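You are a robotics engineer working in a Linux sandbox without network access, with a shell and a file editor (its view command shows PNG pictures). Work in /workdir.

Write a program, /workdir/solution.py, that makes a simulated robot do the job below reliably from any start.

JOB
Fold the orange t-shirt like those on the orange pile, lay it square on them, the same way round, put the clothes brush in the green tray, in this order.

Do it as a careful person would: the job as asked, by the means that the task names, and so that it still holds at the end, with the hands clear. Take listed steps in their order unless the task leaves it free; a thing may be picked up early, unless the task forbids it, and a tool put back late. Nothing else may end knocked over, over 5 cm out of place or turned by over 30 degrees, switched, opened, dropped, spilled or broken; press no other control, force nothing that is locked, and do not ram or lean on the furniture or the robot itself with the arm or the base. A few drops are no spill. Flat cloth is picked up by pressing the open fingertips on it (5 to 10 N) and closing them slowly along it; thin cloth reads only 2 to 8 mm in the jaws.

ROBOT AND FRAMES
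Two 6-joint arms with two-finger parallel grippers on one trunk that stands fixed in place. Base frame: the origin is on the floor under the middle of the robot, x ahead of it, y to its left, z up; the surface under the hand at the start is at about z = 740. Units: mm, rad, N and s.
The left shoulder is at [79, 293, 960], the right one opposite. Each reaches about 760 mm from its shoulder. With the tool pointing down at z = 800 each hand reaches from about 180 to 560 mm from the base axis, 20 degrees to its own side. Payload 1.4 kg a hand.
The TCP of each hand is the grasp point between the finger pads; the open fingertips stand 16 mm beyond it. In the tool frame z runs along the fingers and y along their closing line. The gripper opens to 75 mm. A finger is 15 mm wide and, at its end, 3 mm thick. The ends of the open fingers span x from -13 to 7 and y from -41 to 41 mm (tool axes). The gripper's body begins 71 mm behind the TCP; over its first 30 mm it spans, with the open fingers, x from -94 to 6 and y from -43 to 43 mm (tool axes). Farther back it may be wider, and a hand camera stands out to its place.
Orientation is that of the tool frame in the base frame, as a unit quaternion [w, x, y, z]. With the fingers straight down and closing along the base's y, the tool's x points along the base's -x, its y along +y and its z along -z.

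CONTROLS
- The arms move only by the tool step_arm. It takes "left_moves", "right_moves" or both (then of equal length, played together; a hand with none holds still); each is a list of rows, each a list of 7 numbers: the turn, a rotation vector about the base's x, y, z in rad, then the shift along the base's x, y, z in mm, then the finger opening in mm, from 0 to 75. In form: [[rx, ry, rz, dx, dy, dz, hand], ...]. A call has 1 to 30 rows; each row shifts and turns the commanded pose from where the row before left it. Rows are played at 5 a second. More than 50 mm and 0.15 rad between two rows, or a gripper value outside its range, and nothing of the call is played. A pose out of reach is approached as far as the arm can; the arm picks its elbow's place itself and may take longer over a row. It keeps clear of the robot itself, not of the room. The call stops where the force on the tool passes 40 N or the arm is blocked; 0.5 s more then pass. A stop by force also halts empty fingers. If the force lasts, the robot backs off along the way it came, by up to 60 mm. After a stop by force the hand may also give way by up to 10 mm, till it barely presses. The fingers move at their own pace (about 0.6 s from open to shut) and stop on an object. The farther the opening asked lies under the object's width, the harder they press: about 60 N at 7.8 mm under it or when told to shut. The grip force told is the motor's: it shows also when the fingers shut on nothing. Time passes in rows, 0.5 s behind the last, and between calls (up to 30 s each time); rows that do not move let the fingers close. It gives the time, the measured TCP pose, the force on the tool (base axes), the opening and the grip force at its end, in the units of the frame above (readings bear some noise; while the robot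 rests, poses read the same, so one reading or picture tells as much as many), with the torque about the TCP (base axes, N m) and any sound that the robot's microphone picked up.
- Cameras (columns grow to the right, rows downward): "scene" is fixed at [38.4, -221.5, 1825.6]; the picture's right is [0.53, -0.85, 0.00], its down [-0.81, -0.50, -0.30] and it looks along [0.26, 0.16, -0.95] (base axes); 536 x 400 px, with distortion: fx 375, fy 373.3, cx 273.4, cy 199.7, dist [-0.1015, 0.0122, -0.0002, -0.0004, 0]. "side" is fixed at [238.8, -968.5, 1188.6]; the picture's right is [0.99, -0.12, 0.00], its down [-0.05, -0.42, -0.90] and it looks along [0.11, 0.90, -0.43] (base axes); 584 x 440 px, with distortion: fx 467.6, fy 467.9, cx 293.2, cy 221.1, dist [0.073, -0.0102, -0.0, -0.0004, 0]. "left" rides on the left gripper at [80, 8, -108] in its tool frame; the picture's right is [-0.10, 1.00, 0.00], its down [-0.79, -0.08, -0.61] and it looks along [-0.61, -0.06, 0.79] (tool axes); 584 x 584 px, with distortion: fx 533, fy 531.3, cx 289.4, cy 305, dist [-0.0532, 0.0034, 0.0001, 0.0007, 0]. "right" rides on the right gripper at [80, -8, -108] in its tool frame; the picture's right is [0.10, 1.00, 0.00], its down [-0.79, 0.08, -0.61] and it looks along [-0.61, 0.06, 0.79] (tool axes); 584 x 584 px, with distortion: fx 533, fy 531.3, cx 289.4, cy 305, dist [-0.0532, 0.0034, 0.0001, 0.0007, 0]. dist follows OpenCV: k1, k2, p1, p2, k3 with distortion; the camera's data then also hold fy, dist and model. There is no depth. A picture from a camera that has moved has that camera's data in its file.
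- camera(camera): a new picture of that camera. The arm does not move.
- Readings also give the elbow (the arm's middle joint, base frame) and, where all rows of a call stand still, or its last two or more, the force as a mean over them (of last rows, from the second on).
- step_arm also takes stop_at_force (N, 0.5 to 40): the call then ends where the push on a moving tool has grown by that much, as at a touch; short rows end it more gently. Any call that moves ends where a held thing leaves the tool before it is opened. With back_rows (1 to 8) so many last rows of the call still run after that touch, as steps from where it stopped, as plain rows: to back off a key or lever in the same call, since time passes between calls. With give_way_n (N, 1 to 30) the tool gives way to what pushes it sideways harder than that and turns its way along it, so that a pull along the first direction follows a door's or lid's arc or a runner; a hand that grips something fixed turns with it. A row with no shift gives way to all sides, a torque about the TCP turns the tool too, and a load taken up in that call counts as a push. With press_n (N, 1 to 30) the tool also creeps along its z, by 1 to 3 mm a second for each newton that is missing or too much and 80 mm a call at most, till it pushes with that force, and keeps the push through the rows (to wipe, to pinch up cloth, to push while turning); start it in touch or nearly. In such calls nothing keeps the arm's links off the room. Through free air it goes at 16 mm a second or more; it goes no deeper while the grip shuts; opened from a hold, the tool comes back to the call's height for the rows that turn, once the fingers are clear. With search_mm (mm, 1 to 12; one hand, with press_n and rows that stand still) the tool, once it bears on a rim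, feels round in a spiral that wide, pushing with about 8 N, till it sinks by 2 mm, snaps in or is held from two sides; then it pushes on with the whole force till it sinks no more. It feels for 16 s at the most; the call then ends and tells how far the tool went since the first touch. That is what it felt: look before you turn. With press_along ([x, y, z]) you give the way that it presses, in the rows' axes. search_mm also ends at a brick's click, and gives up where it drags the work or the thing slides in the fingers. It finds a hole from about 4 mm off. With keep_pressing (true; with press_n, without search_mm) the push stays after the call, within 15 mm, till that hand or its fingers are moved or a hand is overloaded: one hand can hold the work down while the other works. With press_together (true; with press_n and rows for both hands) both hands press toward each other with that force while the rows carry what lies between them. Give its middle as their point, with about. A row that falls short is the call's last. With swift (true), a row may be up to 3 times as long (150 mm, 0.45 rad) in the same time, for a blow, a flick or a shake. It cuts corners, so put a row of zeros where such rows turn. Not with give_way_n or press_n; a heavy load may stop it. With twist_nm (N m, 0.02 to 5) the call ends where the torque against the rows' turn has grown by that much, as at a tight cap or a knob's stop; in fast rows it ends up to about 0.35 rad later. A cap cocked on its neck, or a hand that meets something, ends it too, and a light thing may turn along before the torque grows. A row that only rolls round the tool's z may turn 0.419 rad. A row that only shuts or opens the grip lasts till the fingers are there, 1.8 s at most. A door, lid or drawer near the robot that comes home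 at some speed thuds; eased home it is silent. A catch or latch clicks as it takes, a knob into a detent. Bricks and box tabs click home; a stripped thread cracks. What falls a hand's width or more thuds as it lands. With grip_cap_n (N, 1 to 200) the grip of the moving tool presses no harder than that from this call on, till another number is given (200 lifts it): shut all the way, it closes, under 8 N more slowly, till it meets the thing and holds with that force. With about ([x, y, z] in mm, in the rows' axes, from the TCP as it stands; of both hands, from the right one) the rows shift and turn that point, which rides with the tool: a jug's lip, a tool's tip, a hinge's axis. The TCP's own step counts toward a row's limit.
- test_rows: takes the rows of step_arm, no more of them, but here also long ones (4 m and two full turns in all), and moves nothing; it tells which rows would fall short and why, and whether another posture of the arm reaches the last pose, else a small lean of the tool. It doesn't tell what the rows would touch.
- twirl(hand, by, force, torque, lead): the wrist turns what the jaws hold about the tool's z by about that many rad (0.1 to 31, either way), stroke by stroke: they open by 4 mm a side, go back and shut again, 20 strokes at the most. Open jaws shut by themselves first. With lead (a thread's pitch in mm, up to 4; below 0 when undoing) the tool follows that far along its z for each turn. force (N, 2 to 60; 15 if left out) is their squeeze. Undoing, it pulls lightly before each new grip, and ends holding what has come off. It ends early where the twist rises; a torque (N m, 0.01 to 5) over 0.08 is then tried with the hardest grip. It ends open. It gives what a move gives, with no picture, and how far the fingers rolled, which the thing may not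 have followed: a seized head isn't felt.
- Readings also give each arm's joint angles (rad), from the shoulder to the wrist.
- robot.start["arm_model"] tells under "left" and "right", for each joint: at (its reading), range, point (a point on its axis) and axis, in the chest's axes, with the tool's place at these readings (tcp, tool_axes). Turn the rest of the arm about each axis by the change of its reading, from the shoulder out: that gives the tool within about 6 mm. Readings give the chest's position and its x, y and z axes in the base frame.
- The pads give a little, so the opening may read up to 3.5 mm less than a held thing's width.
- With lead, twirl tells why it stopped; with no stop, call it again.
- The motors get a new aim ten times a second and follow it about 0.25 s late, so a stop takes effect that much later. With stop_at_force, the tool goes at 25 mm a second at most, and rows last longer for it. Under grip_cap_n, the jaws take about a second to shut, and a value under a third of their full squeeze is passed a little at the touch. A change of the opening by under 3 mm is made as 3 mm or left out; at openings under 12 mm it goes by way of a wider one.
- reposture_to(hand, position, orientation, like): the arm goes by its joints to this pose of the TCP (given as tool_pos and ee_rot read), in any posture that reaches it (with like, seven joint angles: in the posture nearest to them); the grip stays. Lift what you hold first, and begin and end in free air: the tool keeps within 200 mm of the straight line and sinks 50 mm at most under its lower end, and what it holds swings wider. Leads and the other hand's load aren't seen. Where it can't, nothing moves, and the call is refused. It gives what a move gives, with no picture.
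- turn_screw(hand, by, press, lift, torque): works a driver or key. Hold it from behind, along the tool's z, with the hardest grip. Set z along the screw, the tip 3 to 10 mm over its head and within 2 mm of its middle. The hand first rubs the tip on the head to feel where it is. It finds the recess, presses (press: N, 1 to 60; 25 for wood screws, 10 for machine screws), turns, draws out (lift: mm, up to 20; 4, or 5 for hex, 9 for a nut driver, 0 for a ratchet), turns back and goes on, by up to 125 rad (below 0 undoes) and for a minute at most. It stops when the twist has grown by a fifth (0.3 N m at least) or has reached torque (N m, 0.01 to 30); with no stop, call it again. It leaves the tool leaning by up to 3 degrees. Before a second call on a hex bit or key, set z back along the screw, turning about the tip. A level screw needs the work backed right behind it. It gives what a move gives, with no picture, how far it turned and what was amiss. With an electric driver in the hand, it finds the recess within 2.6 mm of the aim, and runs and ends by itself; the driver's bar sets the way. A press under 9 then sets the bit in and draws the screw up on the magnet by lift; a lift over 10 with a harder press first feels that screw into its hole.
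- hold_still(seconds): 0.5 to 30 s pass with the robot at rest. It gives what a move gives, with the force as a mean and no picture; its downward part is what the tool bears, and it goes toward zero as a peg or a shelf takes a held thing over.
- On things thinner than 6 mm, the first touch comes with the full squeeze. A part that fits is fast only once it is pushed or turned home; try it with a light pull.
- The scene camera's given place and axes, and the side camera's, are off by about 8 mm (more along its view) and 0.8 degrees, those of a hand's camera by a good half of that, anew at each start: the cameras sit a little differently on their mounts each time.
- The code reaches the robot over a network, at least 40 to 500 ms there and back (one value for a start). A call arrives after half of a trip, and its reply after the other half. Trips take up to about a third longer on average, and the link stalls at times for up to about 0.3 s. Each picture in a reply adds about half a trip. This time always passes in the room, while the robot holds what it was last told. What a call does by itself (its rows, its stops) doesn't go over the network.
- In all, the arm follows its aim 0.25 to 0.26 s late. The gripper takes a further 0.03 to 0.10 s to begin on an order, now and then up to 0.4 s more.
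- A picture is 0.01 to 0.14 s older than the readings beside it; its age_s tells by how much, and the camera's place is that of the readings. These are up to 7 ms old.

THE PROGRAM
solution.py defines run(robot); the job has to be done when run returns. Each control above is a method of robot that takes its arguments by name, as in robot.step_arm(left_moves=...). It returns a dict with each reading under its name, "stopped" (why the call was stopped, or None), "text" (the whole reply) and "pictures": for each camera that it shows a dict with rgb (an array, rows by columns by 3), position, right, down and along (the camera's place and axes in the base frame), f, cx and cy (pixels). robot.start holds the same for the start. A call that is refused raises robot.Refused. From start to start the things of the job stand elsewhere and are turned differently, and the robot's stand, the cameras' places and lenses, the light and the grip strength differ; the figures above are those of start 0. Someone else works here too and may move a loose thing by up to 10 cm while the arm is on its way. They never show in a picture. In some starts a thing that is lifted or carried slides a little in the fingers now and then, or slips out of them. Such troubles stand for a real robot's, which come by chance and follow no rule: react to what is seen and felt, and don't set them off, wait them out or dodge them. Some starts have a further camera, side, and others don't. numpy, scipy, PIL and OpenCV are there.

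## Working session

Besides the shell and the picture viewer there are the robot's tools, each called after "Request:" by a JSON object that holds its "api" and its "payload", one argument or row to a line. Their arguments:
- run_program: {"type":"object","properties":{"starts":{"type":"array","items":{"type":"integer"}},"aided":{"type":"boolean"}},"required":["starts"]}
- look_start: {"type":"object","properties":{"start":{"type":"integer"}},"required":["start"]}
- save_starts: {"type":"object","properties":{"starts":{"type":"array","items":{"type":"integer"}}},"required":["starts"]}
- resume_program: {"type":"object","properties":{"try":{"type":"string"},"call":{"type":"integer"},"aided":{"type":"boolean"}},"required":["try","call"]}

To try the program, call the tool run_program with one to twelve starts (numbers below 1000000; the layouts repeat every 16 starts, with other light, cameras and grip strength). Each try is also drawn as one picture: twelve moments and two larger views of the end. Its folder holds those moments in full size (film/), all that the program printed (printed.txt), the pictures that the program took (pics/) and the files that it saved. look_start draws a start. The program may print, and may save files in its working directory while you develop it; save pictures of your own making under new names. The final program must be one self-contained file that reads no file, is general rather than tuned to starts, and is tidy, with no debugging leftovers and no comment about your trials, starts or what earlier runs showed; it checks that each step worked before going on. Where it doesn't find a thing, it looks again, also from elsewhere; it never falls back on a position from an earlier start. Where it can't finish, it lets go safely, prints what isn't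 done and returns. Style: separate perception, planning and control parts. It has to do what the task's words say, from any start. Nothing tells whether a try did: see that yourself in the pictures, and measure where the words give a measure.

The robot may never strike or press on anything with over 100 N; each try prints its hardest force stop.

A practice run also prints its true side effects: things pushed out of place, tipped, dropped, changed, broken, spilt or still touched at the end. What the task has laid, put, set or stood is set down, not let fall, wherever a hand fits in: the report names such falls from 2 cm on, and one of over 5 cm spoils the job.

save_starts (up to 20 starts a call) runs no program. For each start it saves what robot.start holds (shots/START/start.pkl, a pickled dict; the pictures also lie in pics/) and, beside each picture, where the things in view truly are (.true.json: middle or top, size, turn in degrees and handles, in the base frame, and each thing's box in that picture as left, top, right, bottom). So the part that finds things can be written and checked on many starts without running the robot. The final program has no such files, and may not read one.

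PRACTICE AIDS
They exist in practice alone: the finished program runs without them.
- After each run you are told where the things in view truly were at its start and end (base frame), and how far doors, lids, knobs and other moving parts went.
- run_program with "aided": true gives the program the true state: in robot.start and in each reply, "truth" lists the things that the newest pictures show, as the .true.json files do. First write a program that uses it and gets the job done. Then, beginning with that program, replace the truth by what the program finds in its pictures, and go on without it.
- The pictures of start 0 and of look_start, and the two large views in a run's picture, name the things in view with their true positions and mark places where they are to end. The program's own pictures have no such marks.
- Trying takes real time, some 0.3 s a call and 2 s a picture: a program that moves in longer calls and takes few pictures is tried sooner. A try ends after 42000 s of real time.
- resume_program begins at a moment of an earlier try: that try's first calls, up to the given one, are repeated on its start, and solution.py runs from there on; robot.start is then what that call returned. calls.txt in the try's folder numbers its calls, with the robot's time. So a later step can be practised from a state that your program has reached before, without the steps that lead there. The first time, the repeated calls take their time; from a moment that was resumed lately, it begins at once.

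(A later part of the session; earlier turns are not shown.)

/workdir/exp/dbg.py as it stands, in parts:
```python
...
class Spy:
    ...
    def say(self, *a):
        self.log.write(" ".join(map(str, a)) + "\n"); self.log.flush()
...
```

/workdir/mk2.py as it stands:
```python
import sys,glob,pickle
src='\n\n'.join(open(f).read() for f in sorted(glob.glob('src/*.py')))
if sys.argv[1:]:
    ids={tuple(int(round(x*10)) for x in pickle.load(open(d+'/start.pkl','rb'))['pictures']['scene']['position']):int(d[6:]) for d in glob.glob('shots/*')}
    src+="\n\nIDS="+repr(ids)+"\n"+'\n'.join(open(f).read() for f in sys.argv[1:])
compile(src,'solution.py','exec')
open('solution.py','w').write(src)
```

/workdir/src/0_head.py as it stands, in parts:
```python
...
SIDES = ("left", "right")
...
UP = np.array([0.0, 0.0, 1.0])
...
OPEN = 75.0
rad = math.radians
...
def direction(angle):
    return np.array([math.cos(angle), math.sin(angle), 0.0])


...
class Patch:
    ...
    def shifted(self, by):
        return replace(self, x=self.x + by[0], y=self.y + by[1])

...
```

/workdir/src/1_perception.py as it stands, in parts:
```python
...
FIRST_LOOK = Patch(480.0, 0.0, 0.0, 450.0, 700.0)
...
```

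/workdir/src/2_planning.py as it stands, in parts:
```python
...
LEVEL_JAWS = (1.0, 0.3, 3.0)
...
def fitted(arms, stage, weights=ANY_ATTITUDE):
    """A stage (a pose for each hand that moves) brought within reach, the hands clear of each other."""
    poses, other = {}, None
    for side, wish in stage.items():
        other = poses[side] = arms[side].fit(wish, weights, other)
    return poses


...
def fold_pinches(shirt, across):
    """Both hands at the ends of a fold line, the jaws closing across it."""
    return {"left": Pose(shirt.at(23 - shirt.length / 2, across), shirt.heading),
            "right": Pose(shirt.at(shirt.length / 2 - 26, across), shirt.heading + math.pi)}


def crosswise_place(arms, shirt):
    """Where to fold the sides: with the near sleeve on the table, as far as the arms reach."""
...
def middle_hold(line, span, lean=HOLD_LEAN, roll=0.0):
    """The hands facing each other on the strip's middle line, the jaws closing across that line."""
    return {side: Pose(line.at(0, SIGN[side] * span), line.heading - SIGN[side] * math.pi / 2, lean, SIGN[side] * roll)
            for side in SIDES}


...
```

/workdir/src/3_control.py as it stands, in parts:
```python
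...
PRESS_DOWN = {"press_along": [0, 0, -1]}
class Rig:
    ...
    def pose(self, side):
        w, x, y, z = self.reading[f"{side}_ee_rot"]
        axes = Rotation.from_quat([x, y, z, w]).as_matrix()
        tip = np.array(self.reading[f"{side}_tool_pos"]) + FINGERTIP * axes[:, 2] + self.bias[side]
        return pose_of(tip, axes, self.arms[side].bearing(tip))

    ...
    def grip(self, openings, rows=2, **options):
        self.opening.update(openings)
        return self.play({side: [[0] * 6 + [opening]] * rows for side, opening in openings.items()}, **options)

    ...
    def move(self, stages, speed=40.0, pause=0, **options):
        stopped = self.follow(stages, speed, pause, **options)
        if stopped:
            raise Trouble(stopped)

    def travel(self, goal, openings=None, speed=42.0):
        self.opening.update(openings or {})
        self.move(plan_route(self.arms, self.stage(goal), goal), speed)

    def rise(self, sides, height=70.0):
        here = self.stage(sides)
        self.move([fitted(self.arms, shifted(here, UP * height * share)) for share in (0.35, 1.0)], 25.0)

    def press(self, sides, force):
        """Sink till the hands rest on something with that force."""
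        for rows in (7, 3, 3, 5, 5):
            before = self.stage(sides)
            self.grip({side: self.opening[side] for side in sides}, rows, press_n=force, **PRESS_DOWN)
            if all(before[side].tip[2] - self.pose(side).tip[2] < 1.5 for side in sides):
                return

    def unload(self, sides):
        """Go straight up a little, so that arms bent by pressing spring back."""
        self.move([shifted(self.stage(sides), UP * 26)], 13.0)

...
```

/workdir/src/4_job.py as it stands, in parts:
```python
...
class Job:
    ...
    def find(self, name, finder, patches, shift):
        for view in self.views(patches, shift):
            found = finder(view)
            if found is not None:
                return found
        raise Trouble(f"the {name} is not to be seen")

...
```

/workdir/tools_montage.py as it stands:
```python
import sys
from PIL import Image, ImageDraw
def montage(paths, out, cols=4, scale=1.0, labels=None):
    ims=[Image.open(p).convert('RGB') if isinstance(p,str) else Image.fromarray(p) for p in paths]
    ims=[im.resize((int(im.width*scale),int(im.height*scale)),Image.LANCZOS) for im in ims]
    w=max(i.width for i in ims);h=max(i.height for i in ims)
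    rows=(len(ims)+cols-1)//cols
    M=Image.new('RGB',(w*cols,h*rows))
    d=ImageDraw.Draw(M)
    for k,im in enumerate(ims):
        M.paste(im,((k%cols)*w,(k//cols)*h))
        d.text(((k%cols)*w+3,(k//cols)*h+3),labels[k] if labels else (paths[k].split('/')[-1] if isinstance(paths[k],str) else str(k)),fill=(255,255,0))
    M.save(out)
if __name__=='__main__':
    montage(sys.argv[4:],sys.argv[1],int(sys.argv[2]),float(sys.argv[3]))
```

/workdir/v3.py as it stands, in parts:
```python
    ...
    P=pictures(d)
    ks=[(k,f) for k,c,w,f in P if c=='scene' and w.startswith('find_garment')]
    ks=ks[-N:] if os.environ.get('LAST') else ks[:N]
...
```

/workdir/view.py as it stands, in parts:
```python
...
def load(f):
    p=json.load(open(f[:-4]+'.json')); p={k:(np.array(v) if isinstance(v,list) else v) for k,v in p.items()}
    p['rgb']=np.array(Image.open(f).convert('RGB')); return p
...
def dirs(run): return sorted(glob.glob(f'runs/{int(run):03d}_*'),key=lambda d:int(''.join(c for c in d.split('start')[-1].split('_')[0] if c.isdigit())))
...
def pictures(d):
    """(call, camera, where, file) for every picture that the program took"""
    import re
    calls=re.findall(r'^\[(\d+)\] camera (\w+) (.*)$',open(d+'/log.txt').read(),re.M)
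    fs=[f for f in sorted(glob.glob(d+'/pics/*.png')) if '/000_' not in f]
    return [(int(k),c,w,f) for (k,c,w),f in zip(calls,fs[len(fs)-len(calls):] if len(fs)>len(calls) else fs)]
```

```bash
cd /workdir && python3 an.py 017 | grep -v "o1.0" | cut -c1-200; S=190 LAST=1 N=2 K=2 python3 v3.py 017
```

```text
== 0 calr z775 3,0 
   -94d 384x297 hem -193,153,-194,4 cuff 105,88,112,229 neck 184,0 z760 o0.71 STOP(pinch) P 2.8/3.2 z740/740 
   -94d 382x148 hem -194,21,-180,-5 cuff 128,52,116,-51 neck 184,0 z765 o0.49 
   -27d 379x156 hem -193,34,-181,-12 cuff 133,52,111,-51 neck 183,-5 z764 o0.5 | pile e=-9,-2 0d 181x167 z772 P 6.9/6.9 z747/740 
   hang at 140,0 d=-5,98 hem -8,17,-8,-58 z-180,-178 cuff 14,-34 neck 13,-7 z-170 
   END c -5,-11 neck 87,-12 hem 85,17,81,-77 zh 791,789,794,790 top 811 o0.28 corners 76,81 -91,73 -103,-69 69,-115
== 3 calr z777 17,12 
   -98d 387x301 hem -189,156,-193,8 cuff 96,94,107,236 neck 188,14 z766 o0.7 P 2.7/4.0 z736/749 
   -100d 387x138 hem -182,5,-170,4 cuff 131,49,112,-59 neck 186,17 z780 o0.46 
   -20d 382x140 hem -173,-9,-158,-10 cuff 135,36,102,-68 neck 186,-2 z777 o0.45 | pile e=0,2 2d 187x166 z774 P 2.7/3.8 z745/752 P 5.5/5.2 z744/752 
   hang at 150,6 d=11,101 hem -16,48,-17,-49 z-134,-158 cuff 26,-45 neck 24,-9 z-156 
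   END c -15,-4 neck 88,-9 hem 51,39,37,-91 zh 782,786,782,797 top 835 o0.27 corners 73,86 -101,70 -104,-41 63,-105
== 4 calr z775 -8,-14 
   -96d 385x295 hem -197,147,-198,17 cuff 93,110,105,229 neck 181,-0 z762 o0.68 P 3.9/3.9 z746/740 
   -97d 380x138 hem -197,2,-182,-6 cuff 112,-16,116,-53 neck 180,10 z765 o0.47 
   -15d 379x145 hem -195,13,-183,-3 cuff 115,-14,116,-49 neck 183,10 z764 o0.49 | pile e=-6,-12 0d 185x166 z772 P 6.2/6.6 z752/745 STOP(hang) NOTE(left hand out of reach, approached as f) NOTE(stops s
   END c 111,347 neck 275,295 hem -80,426,-75,407 zh 742,742,753,754 top 764 o0.49 corners -58,481 -100,348 233,211 294,366
== 6 calr z774 -15,-13 
   -93d 386x300 hem -195,156,-190,-5 cuff 105,83,113,233 neck 180,1 z765 o0.71 P 5.7/2.4 z738/738 
   -94d 389x144 hem -198,22,-186,-7 cuff 111,56,107,-52 neck 182,4 z765 o0.46 
   -24d 384x149 hem -191,32,-176,-12 cuff 117,51,109,-52 neck 186,1 z766 o0.47 | pile e=-5,1 1d 185x169 z771 P 6.6/4.3 z743/737 
   hang at 135,3 d=4,108 hem 21,40,-9,-39 z-174,-166 cuff 9,-42 neck 33,14 z-154 STOP(carry_brush) 
   END c -3,4 neck 87,16 hem 89,60,83,-36 zh 786,788,786,797 top 825 o0.27 corners -92,75 -97,-63 74,-96 73,98
== 8 calr z776 -2,5 
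   -97d 386x300 hem -193,151,-195,4 cuff 92,76,114,229 neck 187,3 z760 o0.72 P 4.1/3.6 z741/741 
   -98d 386x152 hem -192,37,-185,-6 cuff 108,44,110,-54 neck 185,3 z768 o0.49 
   -26d 384x151 hem -191,27,-183,-8 cuff 112,41,111,-56 neck 187,2 z762 o0.49 | pile e=-3,-11 0d 188x172 z773 P 6.5/6.1 z746/750 
   hang at 147,-10 d=3,86 hem -5,15,14,-28 z-195,-177 cuff 7,-52 neck 32,-19 z-166 
   END c 2,-16 neck 90,-26 hem 103,19,93,-47 zh 790,792,788,805 top 816 o0.26 corners -74,63 -96,-67 64,-113 99,62
== 9 calr z776 -2,-8 
   -92d 380x297 hem -191,153,-190,13 cuff 109,97,114,231 neck 186,4 z767 o0.67 P 4.8/3.4 z740/743 
   -94d 384x143 hem -197,17,-169,-3 cuff 134,34,113,-56 neck 184,15 z768 o0.47 
   -22d 383x148 hem -194,21,-170,-6 cuff 136,32,114,-56 neck 187,8 z764 o0.49 | pile e=-3,-5 0d 187x165 z772 P 7.2/6.8 z744/745 
   hang at 147,-5 d=4,100 hem -20,-5,6,-20 z-169,-147 cuff 19,-52 neck 13,7 z-148 
   END c -11,-7 neck 82,7 hem 86,-5,68,-25 zh 793,795,790,806 top 816 o0.26 corners 75,81 -92,70 -97,-73 74,-96
== 10 calr z775 3,9 
   -96d 379x296 hem -190,151,-184,-2 cuff 103,75,119,230 neck 187,0 z766 o0.69 STOP(pinch) P 3.0/3.5 z741/740 
   -96d 381x144 hem -193,31,-174,-21 cuff 125,41,118,-41 neck 185,11 z769 o0.48 
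   -24d 381x148 hem -194,27,-175,-27 cuff 127,34,117,-47 neck 185,3 z767 o0.49 | pile e=-5,-11 0d 187x170 z772 STOP(pinch) P 6.5/6.2 z746/751 
   hang at 137,-9 d=2,82 hem 1,18,4,-41 z-180,-171 cuff 8,-31 neck 25,10 z-157 
   END c -11,-17 neck 80,-11 hem 86,19,75,-75 zh 789,789,787,797 top 819 o0.26 corners -91,59 -99,-74 62,-122 85,64
== 11 calr z775 -8,7 
   -96d 385x297 hem -200,150,-198,15 cuff 104,89,107,231 neck 180,12 z760 o0.7 P 4.1/4.8 z741/742 
   -98d 386x144 hem -201,13,-172,-6 cuff 143,35,108,-56 neck 179,12 z770 o0.48 
   -23d 385x148 hem -197,18,-172,-6 cuff 150,38,111,-53 neck 185,13 z765 o0.5 | pile e=-5,-10 -1d 183x169 z772 P 4.8/6.7 z748/744 
   hang at 144,-12 d=3,91 hem -21,-17,8,-31 z-194,-158 cuff -9,-63 neck 16,-16 z-173 
   END c 1,-21 neck 97,-26 hem 106,-24,73,-46 zh 787,796,796,804 top 815 o0.27 corners -64,68 -104,-60 64,-123 102,47
== 12 calr z774 9,-12 
   -92d 384x297 hem -197,153,-175,20 cuff 101,74,108,231 neck 180,3 z766 o0.7 STOP(pinch) P 2.9/3.6 z742/741 
   -92d 383x142 hem -200,20,-165,2 cuff 135,49,96,-44 neck 181,12 z765 o0.48 
   -25d 384x147 hem -195,25,-169,3 cuff 143,48,100,-41 neck 187,11 z762 o0.5 | pile e=-8,-13 2d 185x164 z771 P 7.0/4.2 z747/745 
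   hang at 139,-8 d=-7,77 hem 33,44,7,-42 z-200,-172 cuff 9,-44 neck 36,-0 z-171 
   END c -11,-7 neck 81,-7 hem 93,61,66,-54 zh 788,787,787,794 top 815 o0.28 corners -98,69 -113,-63 58,-113 86,81
== 13 calr z775 4,-10 
   -94d 375x298 hem -189,148,-188,16 cuff 115,63,115,229 neck 182,6 z764 o0.69 STOP(pinch) P 3.2/3.2 z741/742 
   -95d 388x144 hem -201,13,-163,-9 cuff 150,26,109,-49 neck 179,23 z769 o0.48 
   -24d 383x154 hem -197,38,-171,-14 cuff 157,18,102,-47 neck 184,12 z769 o0.5 | pile e=-11,-13 0d 186x165 z772 P 6.5/5.3 z744/733 
   hang at 137,-12 d=-3,91 hem 1,24,10,-37 z-181,-145 cuff -30,-51 neck 29,-18 z-153 
   END c -17,-23 neck 77,-19 hem 89,29,59,-51 zh 788,798,799,806 top 816 o0.29 corners -97,65 -108,-97 49,-123 79,63
== 14 calr z776 5,-9 
   -94d 382x297 hem -198,153,-193,-3 cuff 96,63,110,227 neck 179,3 z762 o0.7 P 2.9/3.2 z741/743 
   -94d 386x146 hem -202,16,-178,-18 cuff 134,43,111,-45 neck 179,9 z764 o0.48 
   -25d 385x148 hem -199,23,-176,-13 cuff 141,47,115,-43 neck 185,13 z764 o0.49 | pile e=-10,-9 -0d 182x171 z773 P 8.2/8.3 z745/743 
   hang at 139,-8 d=-2,90 hem -7,13,13,-14 z-188,-152 cuff 5,-63 neck 34,-16 z-160 
   END c -8,-15 neck 86,-18 hem 102,8,65,-22 zh 794,798,791,800 top 814 o0.27 corners -86,66 -105,-79 59,-115 99,48
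== 15 calr z776 7,-7 
   -100d 380x297 hem -192,151,-192,6 cuff 99,89,116,228 neck 186,2 z763 o0.71 P 2.9/3.4 z741/741 
   -100d 384x142 hem -194,19,-183,-4 cuff 125,61,112,-56 neck 185,8 z763 o0.48 
   -26d 384x149 hem -193,22,-182,-7 cuff 128,59,112,-58 neck 185,4 z762 o0.49 | pile e=-5,-16 1d 186x168 z773 P 6.1/6.7 z748/751 
   hang at 137,-13 d=0,77 hem 33,24,24,-14 z-204,-174 cuff 21,-41 neck 39,-13 z-162 
   END c 3,-21 neck 89,-37 hem 115,14,85,-34 zh 788,796,789,798 top 821 o0.25 corners -72,58 -98,-69 66,-112 110,43
```

View /workdir/tmp/a.png

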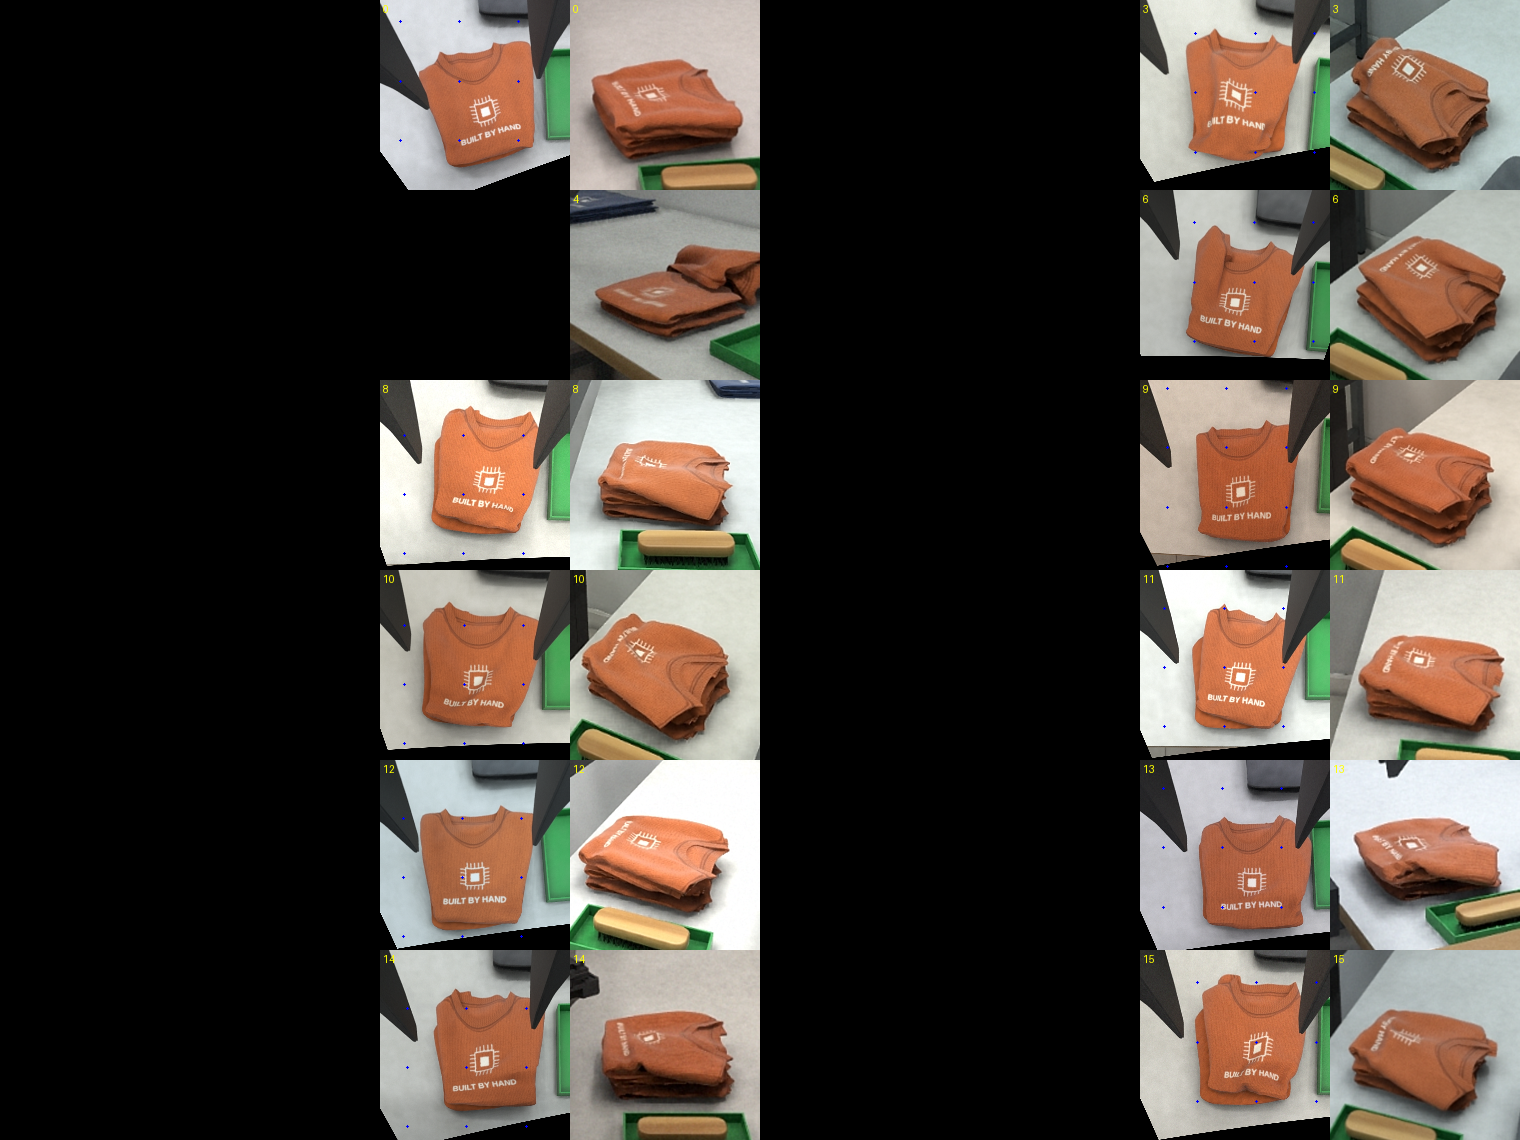

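```bash
cd /workdir
sed -i "s/w.startswith('find_garment')/'find_garment' in w/" v3.py
python3 - <<'E'
from view import *
from tools_montage import montage
ims=[];lab=[]
for d in dirs('017'):
    n=int(d.split('start')[-1])
    if n not in (0,3,6,11,13,15): continue
    for k,c,w,f in pictures(d):
        if w.startswith('midlook'):
            ims.append(cv2.resize(load(f)['rgb'],(380,380))); lab.append(f'{n} {c}')
montage(ims,'tmp/a.png',4,1,lab)
E
d=runs/017_start4; grep -v "^{" $d/log.txt | grep -v brush | sed -n '/find pile/,$p' | cut -c1-260 | tail -10
```

```text
      NOTE left hand out of reach, approached as far as the arm can: row 14 (row 14: joint 6 at its end (1 is at the shoulder); short by 5.0 mm and 0.07 rad) / stops so far: 1
[77] hang<travel<let_go t=200.1 cpu=0.0 | l30 [ 470 -128 1000] [ 63 -92  39] F=[ 7  0 -2] w=74.9 | r30 [ 472 -379  981] [ 52  35 -19] F=[ 2 -1 -1] w=74.9
      NOTE left hand out of reach, approached as far as the arm can: row 1 (row 1: joint 5, 6 at its end (1 is at the shoulder); short by 5.0 mm and 0.07 rad) / stops so far: 1
[78] hang<travel<let_go t=201.6 cpu=0.0 | l30 [ 468 -124  999] [ 63 -92  36] F=[ 8  0 -3] w=74.9 | r30 [ 468 -379  980] [ 51  35 -19] F=[ 3 -1  1] w=74.9
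      NOTE left hand out of reach, approached as far as the arm can: row 1 (row 1: joint 5, 6 at its end (1 is at the shoulder); short by 4.0 mm and 0.052 rad) / stops so far: 1
[79] hang<travel<let_go t=202.6 cpu=0.0 | l30 [ 467 -123  997] [ 63 -92  37] F=[ 7  0 -2] w=74.9 | r30 [ 466 -378  980] [ 51  35 -19] F=[ 4 -3  1] w=74.9
      NOTE left hand out of reach, approached as far as the arm can: row 1 (row 1: joint 5, 6 at its end (1 is at the shoulder); short by 6.0 mm and 0.087 rad) / stops so far: 1
[80] hang<travel<let_go t=203.6 cpu=0.0 | l30 [ 467 -123  997] [ 63 -92  37] F=[ 5  0 -1] w=74.9 | r30 [ 463 -377  979] [ 50  34 -19] F=[ 3 -1  2] w=74.9
      NOTE left hand out of reach, approached as far as the arm can: row 1 (row 1: joint 5, 6 at its end (1 is at the shoulder); short by 7.0 mm and 0.105 rad) / stops so far: 1
[81] camera side 
```

View /workdir/tmp/a.png

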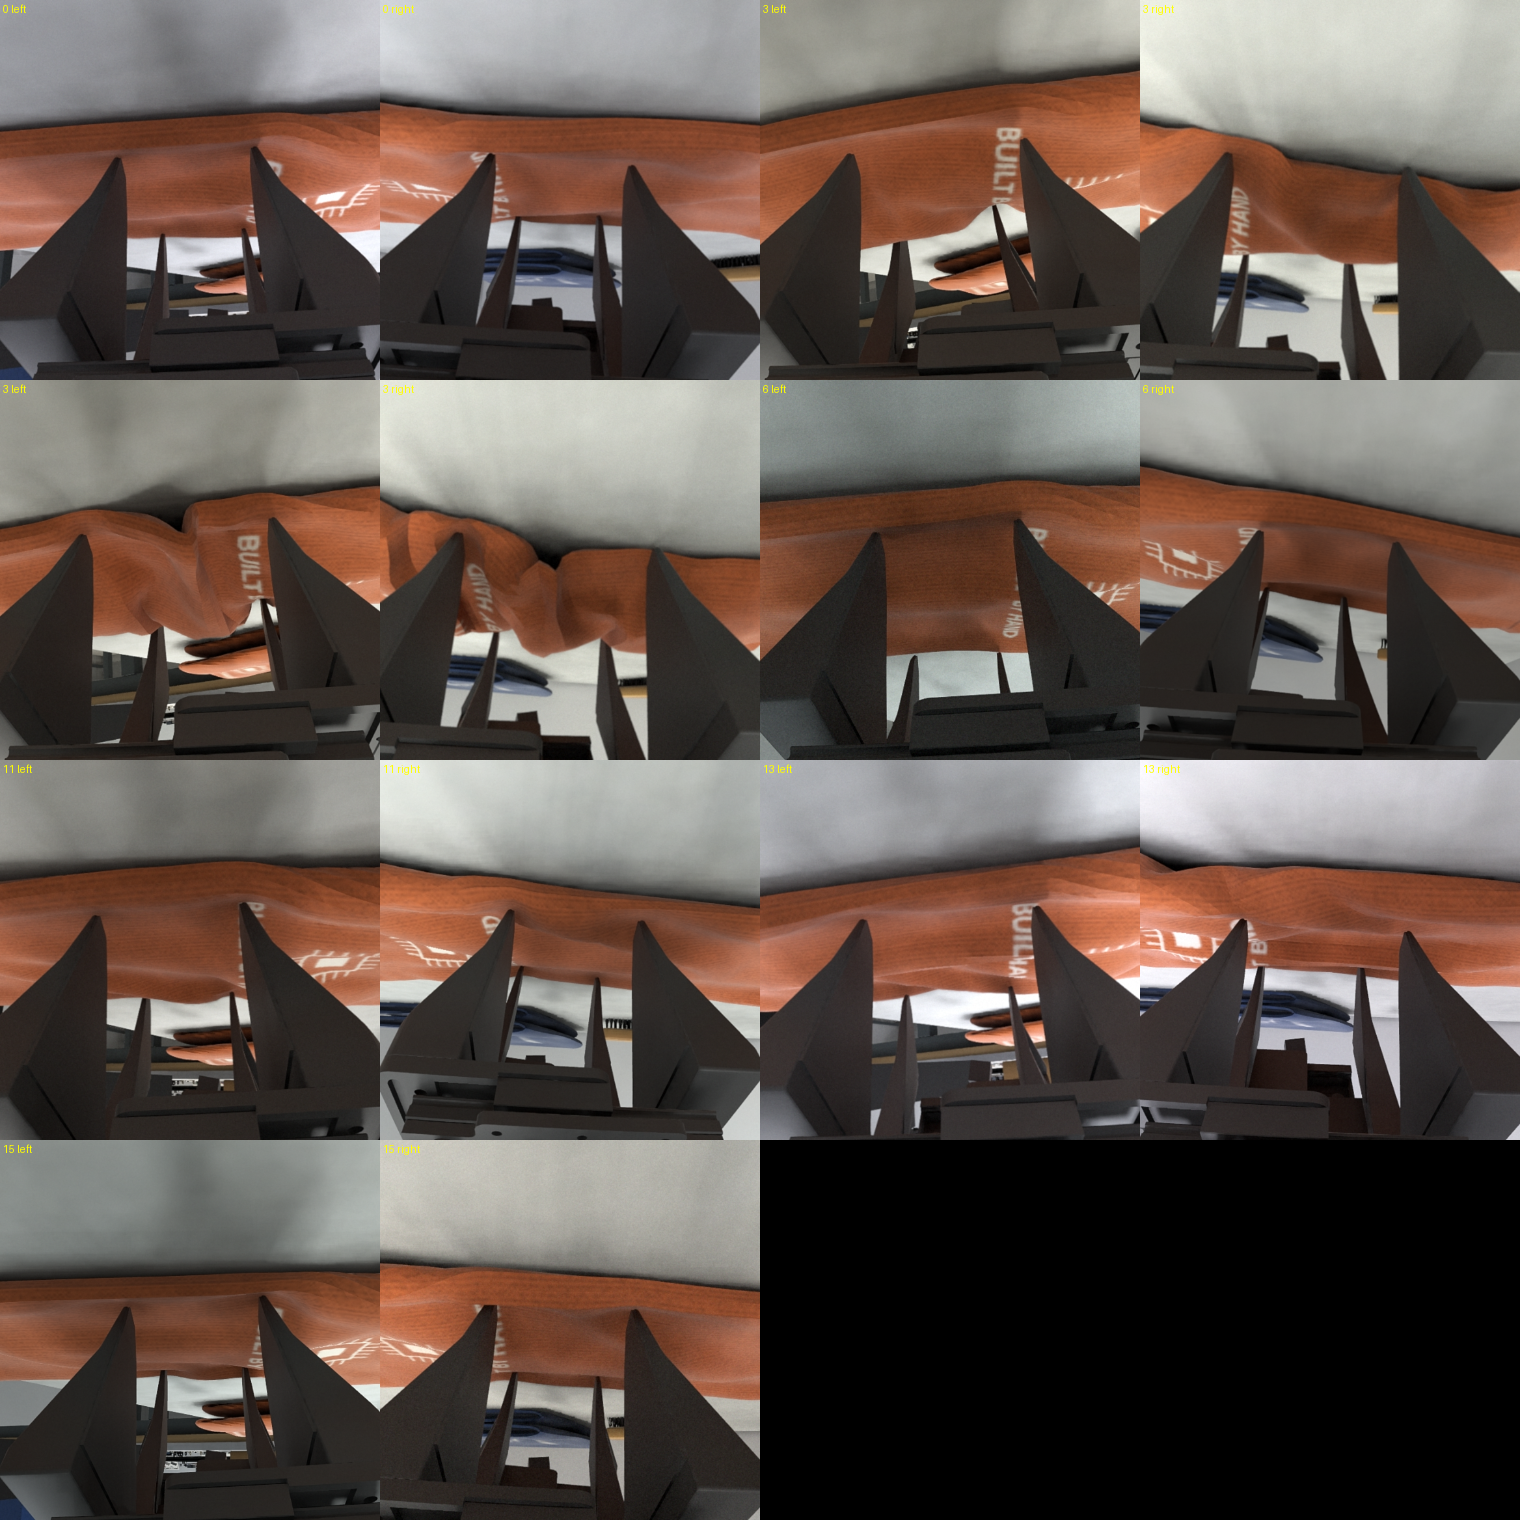

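```bash
cd /workdir && d=runs/017_start4; grep -v "^{" $d/log.txt | grep -v brush | sed -n '/find pile/,$p' | cut -c1-250 | grep -v POSE | sed -n 7,15p; grep -A3 "^\[7[34]\]" $d/calls.txt | head -0; sed -n 72,75p $d/calls.txt | cut -c1-300
cat > exp/v3.py <<'E'
def main(spy):
    job = Job(spy); rig = job.rig; arms = job.arms
    flat, pile = job.find("shirt", find_garments, [FIRST_LOOK], 0.0)
    cw = crosswise_place(arms, flat)
    line = replace(cw, x=flat.x - 25, y=min(cw.y, 85.0), heading=rad(-10))
    def rolled(stage, deg): return {s: replace(p, roll=p.roll + rad(deg)) for s, p in stage.items()}
    def tq(s): return round(float(np.array(rig.reading[s + "_torque"]) @ direction(rig.pose(s).yaw)), 2)
    for name, stage in (("mid", middle_hold(line, 51)), ("fold", fold_pinches(replace(cw, length=300), 20))):
        stage = fitted(arms, stage, LEVEL_JAWS)
        rig.travel(shifted(stage, UP * 30), dict.fromkeys(SIDES, OPEN))
        out = {s: [] for s in SIDES}
        for deg in (7, -7, 0, 7, -7):
            rig.move([shifted(rolled(stage, deg), UP * 18)])
            t0 = {s: tq(s) for s in SIDES}
            rig.press(SIDES, 5)
            for s in SIDES: out[s].append((round(math.degrees(rig.pose(s).roll), 1), round(rig.pose(s).tip[2], 1), round(tq(s) - t0[s], 2)))
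            rig.unload(SIDES)
        for s in SIDES: spy.say("LEVEL", name, s, [tuple(map(float, o)) for o in out[s]])
        if name == "mid":
            for deg, g in ((6, 2), (-6, 2), (6, 6)):
                rig.move([shifted(rolled(stage, deg), UP * 18)])
                rig.press(SIDES, 6)
                a = rig.stage()
                try:
                    rig.grip(dict.fromkeys(SIDES, OPEN), 12, press_n=9, give_way_n=g, **PRESS_DOWN)
                except spy.Refused as e:
                    spy.say("REFUSED", e)
                for s in SIDES: spy.say("GIVE", g, s, np.degrees(a[s].attitude).round(1), np.degrees(rig.pose(s).attitude - a[s].attitude).round(1), (rig.pose(s).tip - a[s].tip).round(1), tq(s))
                rig.unload(SIDES)
        rig.rise(SIDES)
E
python3 mk2.py exp/dbg.py exp/v3.py
```

```text
[69] camera right midlook<take<lay_on_pile<inspect<stack_shirt
[70] hang<pinch<midlook<take<lay_on_pile<inspect< t=176.5 cpu=0.0 | l1 [557  34 755] [-99  45   1] F=[7 1 7] w=67.5 | r1 [537 -48 752] [75 34  0] F=[0 0 2] w=67.9
[71] pinch<midlook<take<lay_on_pile<inspect<stack t=182.9 cpu=0.0 | l18 [562  25 752] [-99  48   3] F=[ 5  1 13] w=6.2 | r18 [546 -40 745] [76 37 -1] F=[-2 -2 13] w=6.6
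[72] hang<unload<lay_on_pile<inspect<stack_shirt t=184.1 cpu=0.0 | l2 [557  32 760] [-99  45   1] F=[ 9 -3 -1] w=6.2 | r2 [536 -47 756] [76 35  0] F=[-1  0 -3] w=6.6
[73] hang<lay_on_pile<inspect<stack_shirt t=187.8 cpu=0.9 | l10 [553  36 987] [-101   55   17] F=[-4 -1 -1] w=6.2 | r10 [536 -46 988] [75 55  0] F=[-4  1 -3] w=6.6
[74] hang<lay_on_pile<inspect<stack_shirt t=193.7 cpu=0.0 STOP=stopped in row 23 (left hand): the arm was blocked; the commanded pose is now the measured | l25 [ 554 -322 1016] [  43 -163   85] F=[-3  3  0] w=5.5 | r25 [ 559 -400  988] [ 79  49 -27] 
      NOTE left hand out of reach, approached as far as the arm can: row 22 (row 22: the arm is stretched; short by 6.0 mm and 0.052 rad) / stops so far: 1
[75] grip<let_go t=195.4 cpu=0.0 | l2 [ 554 -322 1012] [  44 -162   85] F=[ 4 -5 -2] w=74.9 | r2 [ 561 -402  988] [ 79  49 -28] F=[2 0 0] w=74.9
      NOTE stops so far: 1
72 184.1 s step_arm
73 187.8 s step_arm
74 193.7 s step_arm
75 195.4 s step_arm
```

Request:
{"api": "run_program", "payload": {
  "starts": [0,3,4,6,11,12,13],
  "aided": true
}}

```text
start 0: the program ran to its end; ended at 113 s after 67 calls; force stops 0; side effects: none; picture: runs/018_start0/film.png
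truly, at the start (base frame, mm): orange shop t-shirt middle [462.0, 35.0, 742.0], its own corners (two of the hem, then the upper outer ends) [[672.0, -109.0, 742.0], [662.0, 192.0, 743.0], [353.0, 261.0, 743.0], [369.0, -199.0, 743.0]], the middle of its top edge [282.0, 29.0, 742.0], 100% lying open; clothes brush middle [363.0, 385.0, 755.0], turned -51.0 degrees; green tray top [405.0, -495.0, 744.0], turned -90.0 degrees; folded orange t-shirt middle [377.0, -326.0, 770.0], turned -76.0 degrees; folded orange t-shirt middle [384.0, -327.0, 750.0], turned -78.0 degrees
truly, at the end (base frame, mm): orange shop t-shirt middle [465.0, 37.0, 743.0], its own corners (two of the hem, then the upper outer ends) [[670.0, -108.0, 742.0], [662.0, 193.0, 742.0], [353.0, 261.0, 742.0], [385.0, -190.0, 741.0]], the middle of its top edge [288.0, 27.0, 742.0], 100% lying open; clothes brush middle [363.0, 385.0, 755.0], turned -51.0 degrees; green tray top [405.0, -495.0, 744.0], turned -90.0 degrees; folded orange t-shirt middle [377.0, -326.0, 770.0], turned -76.0 degrees; folded orange t-shirt middle [384.0, -327.0, 750.0], turned -78.0 degrees; folded blue t-shirt middle [747.0, 401.0, 769.0], turned -89.0 degrees; folded blue t-shirt middle [755.0, 392.0, 749.0], turned -91.0 degrees; green tray middle [405.0, -495.0, 750.0], turned -90.0 degrees; folded grey t-shirt middle [747.0, -459.0, 769.0], turned -89.0 degrees; folded grey t-shirt middle [755.0, -468.0, 749.0], turned -91.0 degrees

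start 3: the program ran to its end; ended at 106 s after 66 calls; force stops 0; side effects: none; picture: runs/018_start3/film.png
truly, at the start (base frame, mm): orange shop t-shirt middle [562.0, 185.0, 742.0], its own corners (two of the hem, then the upper outer ends) [[772.0, 41.0, 742.0], [762.0, 342.0, 743.0], [453.0, 411.0, 743.0], [469.0, -49.0, 743.0]], the middle of its top edge [382.0, 179.0, 742.0], 100% lying open; clothes brush middle [480.0, 567.0, 755.0], turned -38.0 degrees; green tray top [505.0, -345.0, 744.0], turned -90.0 degrees; folded orange t-shirt middle [496.0, -166.0, 770.0], turned -86.0 degrees; folded orange t-shirt middle [503.0, -171.0, 750.0], turned -88.0 degrees; green tray middle [505.0, -345.0, 750.0], turned -90.0 degrees
truly, at the end (base frame, mm): orange shop t-shirt middle [562.0, 185.0, 742.0], its own corners (two of the hem, then the upper outer ends) [[772.0, 41.0, 742.0], [762.0, 342.0, 743.0], [453.0, 411.0, 743.0], [470.0, -48.0, 741.0]], the middle of its top edge [383.0, 178.0, 742.0], 100% lying open; clothes brush middle [480.0, 567.0, 755.0], turned -38.0 degrees; green tray top [505.0, -345.0, 744.0], turned -90.0 degrees; folded orange t-shirt middle [496.0, -166.0, 770.0], turned -86.0 degrees; folded orange t-shirt middle [503.0, -171.0, 750.0], turned -88.0 degrees; green tray middle [505.0, -345.0, 750.0], turned -90.0 degrees; folded blue t-shirt middle [847.0, 551.0, 769.0], turned -89.0 degrees; folded blue t-shirt middle [855.0, 542.0, 749.0], turned -91.0 degrees

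start 4: the program ran to its end; ended at 105 s after 60 calls; force stops 5, the hardest at 40 N; side effects: none; picture: runs/018_start4/film.png
truly, at the start (base frame, mm): orange shop t-shirt middle [562.0, -15.0, 742.0], its own corners (two of the hem, then the upper outer ends) [[772.0, -159.0, 742.0], [762.0, 142.0, 743.0], [453.0, 211.0, 743.0], [469.0, -249.0, 743.0]], the middle of its top edge [382.0, -21.0, 742.0], 100% lying open; clothes brush middle [419.0, 388.0, 755.0], turned -3.0 degrees; green tray top [505.0, -545.0, 744.0], turned -90.0 degrees; folded orange t-shirt middle [478.0, -362.0, 770.0], turned -85.0 degrees; folded orange t-shirt middle [485.0, -367.0, 750.0], turned -88.0 degrees
truly, at the end (base frame, mm): orange shop t-shirt middle [560.0, -17.0, 743.0], its own corners (two of the hem, then the upper outer ends) [[771.0, -154.0, 742.0], [738.0, 143.0, 742.0], [462.0, 205.0, 741.0], [471.0, -245.0, 742.0]], the middle of its top edge [383.0, -23.0, 742.0], 100% lying open; clothes brush middle [419.0, 388.0, 755.0], turned -3.0 degrees; green tray top [505.0, -545.0, 744.0], turned -90.0 degrees; folded orange t-shirt middle [478.0, -362.0, 770.0], turned -85.0 degrees; folded orange t-shirt middle [485.0, -367.0, 750.0], turned -88.0 degrees; folded blue t-shirt middle [847.0, 351.0, 769.0], turned -89.0 degrees; folded blue t-shirt middle [855.0, 342.0, 749.0], turned -91.0 degrees; green tray middle [505.0, -545.0, 750.0], turned -90.0 degrees
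Traceback (most recent call last):
  File "solution.py", line 1106, in run
    (globals().get("main") or _run)(spy)
    ~~~~~~~~~~~~~~~~~~~~~~~~~~~~~~~^^^^^
  File "solution.py", line 1129, in main
    rig.unload(SIDES)
    ~~~~~~~~~~^^^^^^^
  File "solution.py", line 768, in unload
    self.move([shifted(self.stage(sides), UP * 26)], 13.0)
    ~~~~~~~~~^^^^^^^^^^^^^^^^^^^^^^^^^^^^^^^^^^^^^^^^^^^^^
  File "solution.py", line 748, in move
    raise Trouble(stopped)
<run_path>.Trouble: stopped in row 2 (left hand): the force on the tool passed its limit at 40 N (the readings are from after the stop); the commanded pose is now the measured one

start 6: the program ran to its end; ended at 121 s after 76 calls; force stops 0; side effects: none; picture: runs/018_start6/film.png
truly, at the start (base frame, mm): orange shop t-shirt middle [562.0, 85.0, 742.0], its own corners (two of the hem, then the upper outer ends) [[772.0, -59.0, 742.0], [762.0, 242.0, 743.0], [453.0, 311.0, 743.0], [469.0, -149.0, 743.0]], the middle of its top edge [382.0, 79.0, 742.0], 100% lying open; clothes brush middle [483.0, 399.0, 755.0], turned 127.0 degrees; green tray top [505.0, -445.0, 744.0], turned -90.0 degrees; folded orange t-shirt middle [495.0, -268.0, 770.0], turned -98.0 degrees; folded orange t-shirt middle [498.0, -275.0, 750.0], turned -100.0 degrees; green tray middle [505.0, -445.0, 750.0], turned -90.0 degrees
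truly, at the end (base frame, mm): orange shop t-shirt middle [563.0, 88.0, 742.0], its own corners (two of the hem, then the upper outer ends) [[768.0, -58.0, 742.0], [761.0, 243.0, 742.0], [454.0, 311.0, 742.0], [473.0, -138.0, 741.0]], the middle of its top edge [386.0, 82.0, 742.0], 100% lying open; clothes brush middle [483.0, 399.0, 755.0], turned 127.0 degrees; green tray top [505.0, -445.0, 744.0], turned -90.0 degrees; folded orange t-shirt middle [495.0, -268.0, 770.0], turned -98.0 degrees; folded orange t-shirt middle [498.0, -275.0, 750.0], turned -100.0 degrees; folded blue t-shirt middle [847.0, 451.0, 769.0], turned -89.0 degrees; folded blue t-shirt middle [855.0, 442.0, 749.0], turned -91.0 degrees; green tray middle [505.0, -445.0, 750.0], turned -90.0 degrees

start 11: the program ran to its end; ended at 113 s after 67 calls; force stops 0; side effects: none; picture: runs/018_start11/film.png
truly, at the start (base frame, mm): orange shop t-shirt middle [512.0, 135.0, 742.0], its own corners (two of the hem, then the upper outer ends) [[722.0, -9.0, 742.0], [712.0, 292.0, 743.0], [403.0, 361.0, 743.0], [419.0, -99.0, 743.0]], the middle of its top edge [332.0, 129.0, 742.0], 100% lying open; clothes brush middle [484.0, 485.0, 755.0], turned 75.0 degrees; green tray top [455.0, -395.0, 744.0], turned -90.0 degrees; folded orange t-shirt middle [404.0, -218.0, 770.0], turned -89.0 degrees; folded orange t-shirt middle [411.0, -224.0, 750.0], turned -92.0 degrees
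truly, at the end (base frame, mm): orange shop t-shirt middle [515.0, 136.0, 743.0], its own corners (two of the hem, then the upper outer ends) [[721.0, -8.0, 742.0], [712.0, 293.0, 742.0], [403.0, 361.0, 742.0], [434.0, -94.0, 741.0]], the middle of its top edge [335.0, 127.0, 742.0], 100% lying open; clothes brush middle [484.0, 485.0, 755.0], turned 75.0 degrees; green tray top [455.0, -395.0, 744.0], turned -90.0 degrees; folded orange t-shirt middle [404.0, -218.0, 770.0], turned -89.0 degrees; folded orange t-shirt middle [411.0, -224.0, 750.0], turned -92.0 degrees; folded blue t-shirt middle [797.0, 501.0, 769.0], turned -89.0 degrees; folded blue t-shirt middle [805.0, 492.0, 749.0], turned -91.0 degrees; green tray middle [455.0, -395.0, 750.0], turned -90.0 degrees

start 12: the program ran to its end; ended at 97 s after 67 calls; force stops 0; side effects: none; picture: runs/018_start12/film.png
truly, at the start (base frame, mm): orange shop t-shirt middle [512.0, 35.0, 742.0], its own corners (two of the hem, then the upper outer ends) [[722.0, -109.0, 742.0], [712.0, 192.0, 743.0], [403.0, 261.0, 743.0], [419.0, -199.0, 743.0]], the middle of its top edge [332.0, 29.0, 742.0], 100% lying open; clothes brush middle [461.0, 353.0, 755.0], turned -67.0 degrees; green tray top [455.0, -495.0, 744.0], turned -90.0 degrees; folded orange t-shirt middle [438.0, -321.0, 770.0], turned -89.0 degrees; folded orange t-shirt middle [445.0, -327.0, 750.0], turned -91.0 degrees; green tray middle [455.0, -495.0, 750.0], turned -90.0 degrees
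truly, at the end (base frame, mm): orange shop t-shirt middle [515.0, 37.0, 742.0], its own corners (two of the hem, then the upper outer ends) [[722.0, -108.0, 742.0], [711.0, 193.0, 742.0], [407.0, 262.0, 742.0], [427.0, -193.0, 741.0]], the middle of its top edge [336.0, 30.0, 742.0], 100% lying open; clothes brush middle [461.0, 353.0, 755.0], turned -67.0 degrees; green tray top [455.0, -495.0, 744.0], turned -90.0 degrees; folded orange t-shirt middle [438.0, -321.0, 770.0], turned -89.0 degrees; folded orange t-shirt middle [445.0, -327.0, 750.0], turned -91.0 degrees; folded blue t-shirt middle [797.0, 401.0, 769.0], turned -89.0 degrees; folded blue t-shirt middle [805.0, 392.0, 749.0], turned -91.0 degrees; green tray middle [455.0, -495.0, 750.0], turned -90.0 degrees

start 13: the program ran to its end; ended at 126 s after 80 calls; force stops 0; side effects: none; picture: runs/018_start13/film.png
truly, at the start (base frame, mm): orange shop t-shirt middle [462.0, 135.0, 742.0], its own corners (two of the hem, then the upper outer ends) [[672.0, -9.0, 742.0], [662.0, 292.0, 743.0], [353.0, 361.0, 743.0], [369.0, -99.0, 743.0]], the middle of its top edge [282.0, 129.0, 742.0], 100% lying open; clothes brush middle [435.0, 542.0, 755.0], turned -17.0 degrees; green tray top [405.0, -395.0, 744.0], turned -90.0 degrees; folded orange t-shirt middle [388.0, -221.0, 770.0], turned -89.0 degrees; folded orange t-shirt middle [395.0, -227.0, 750.0], turned -91.0 degrees
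truly, at the end (base frame, mm): orange shop t-shirt middle [466.0, 137.0, 743.0], its own corners (two of the hem, then the upper outer ends) [[671.0, -9.0, 742.0], [662.0, 292.0, 743.0], [353.0, 361.0, 742.0], [394.0, -91.0, 741.0]], the middle of its top edge [288.0, 127.0, 742.0], 100% lying open; clothes brush middle [435.0, 542.0, 755.0], turned -17.0 degrees; green tray top [405.0, -395.0, 744.0], turned -90.0 degrees; folded orange t-shirt middle [388.0, -221.0, 770.0], turned -89.0 degrees; folded orange t-shirt middle [395.0, -227.0, 750.0], turned -91.0 degrees; folded blue t-shirt middle [747.0, 501.0, 769.0], turned -89.0 degrees; folded blue t-shirt middle [755.0, 492.0, 749.0], turned -91.0 degrees; green tray middle [405.0, -395.0, 750.0], turned -90.0 degrees
```

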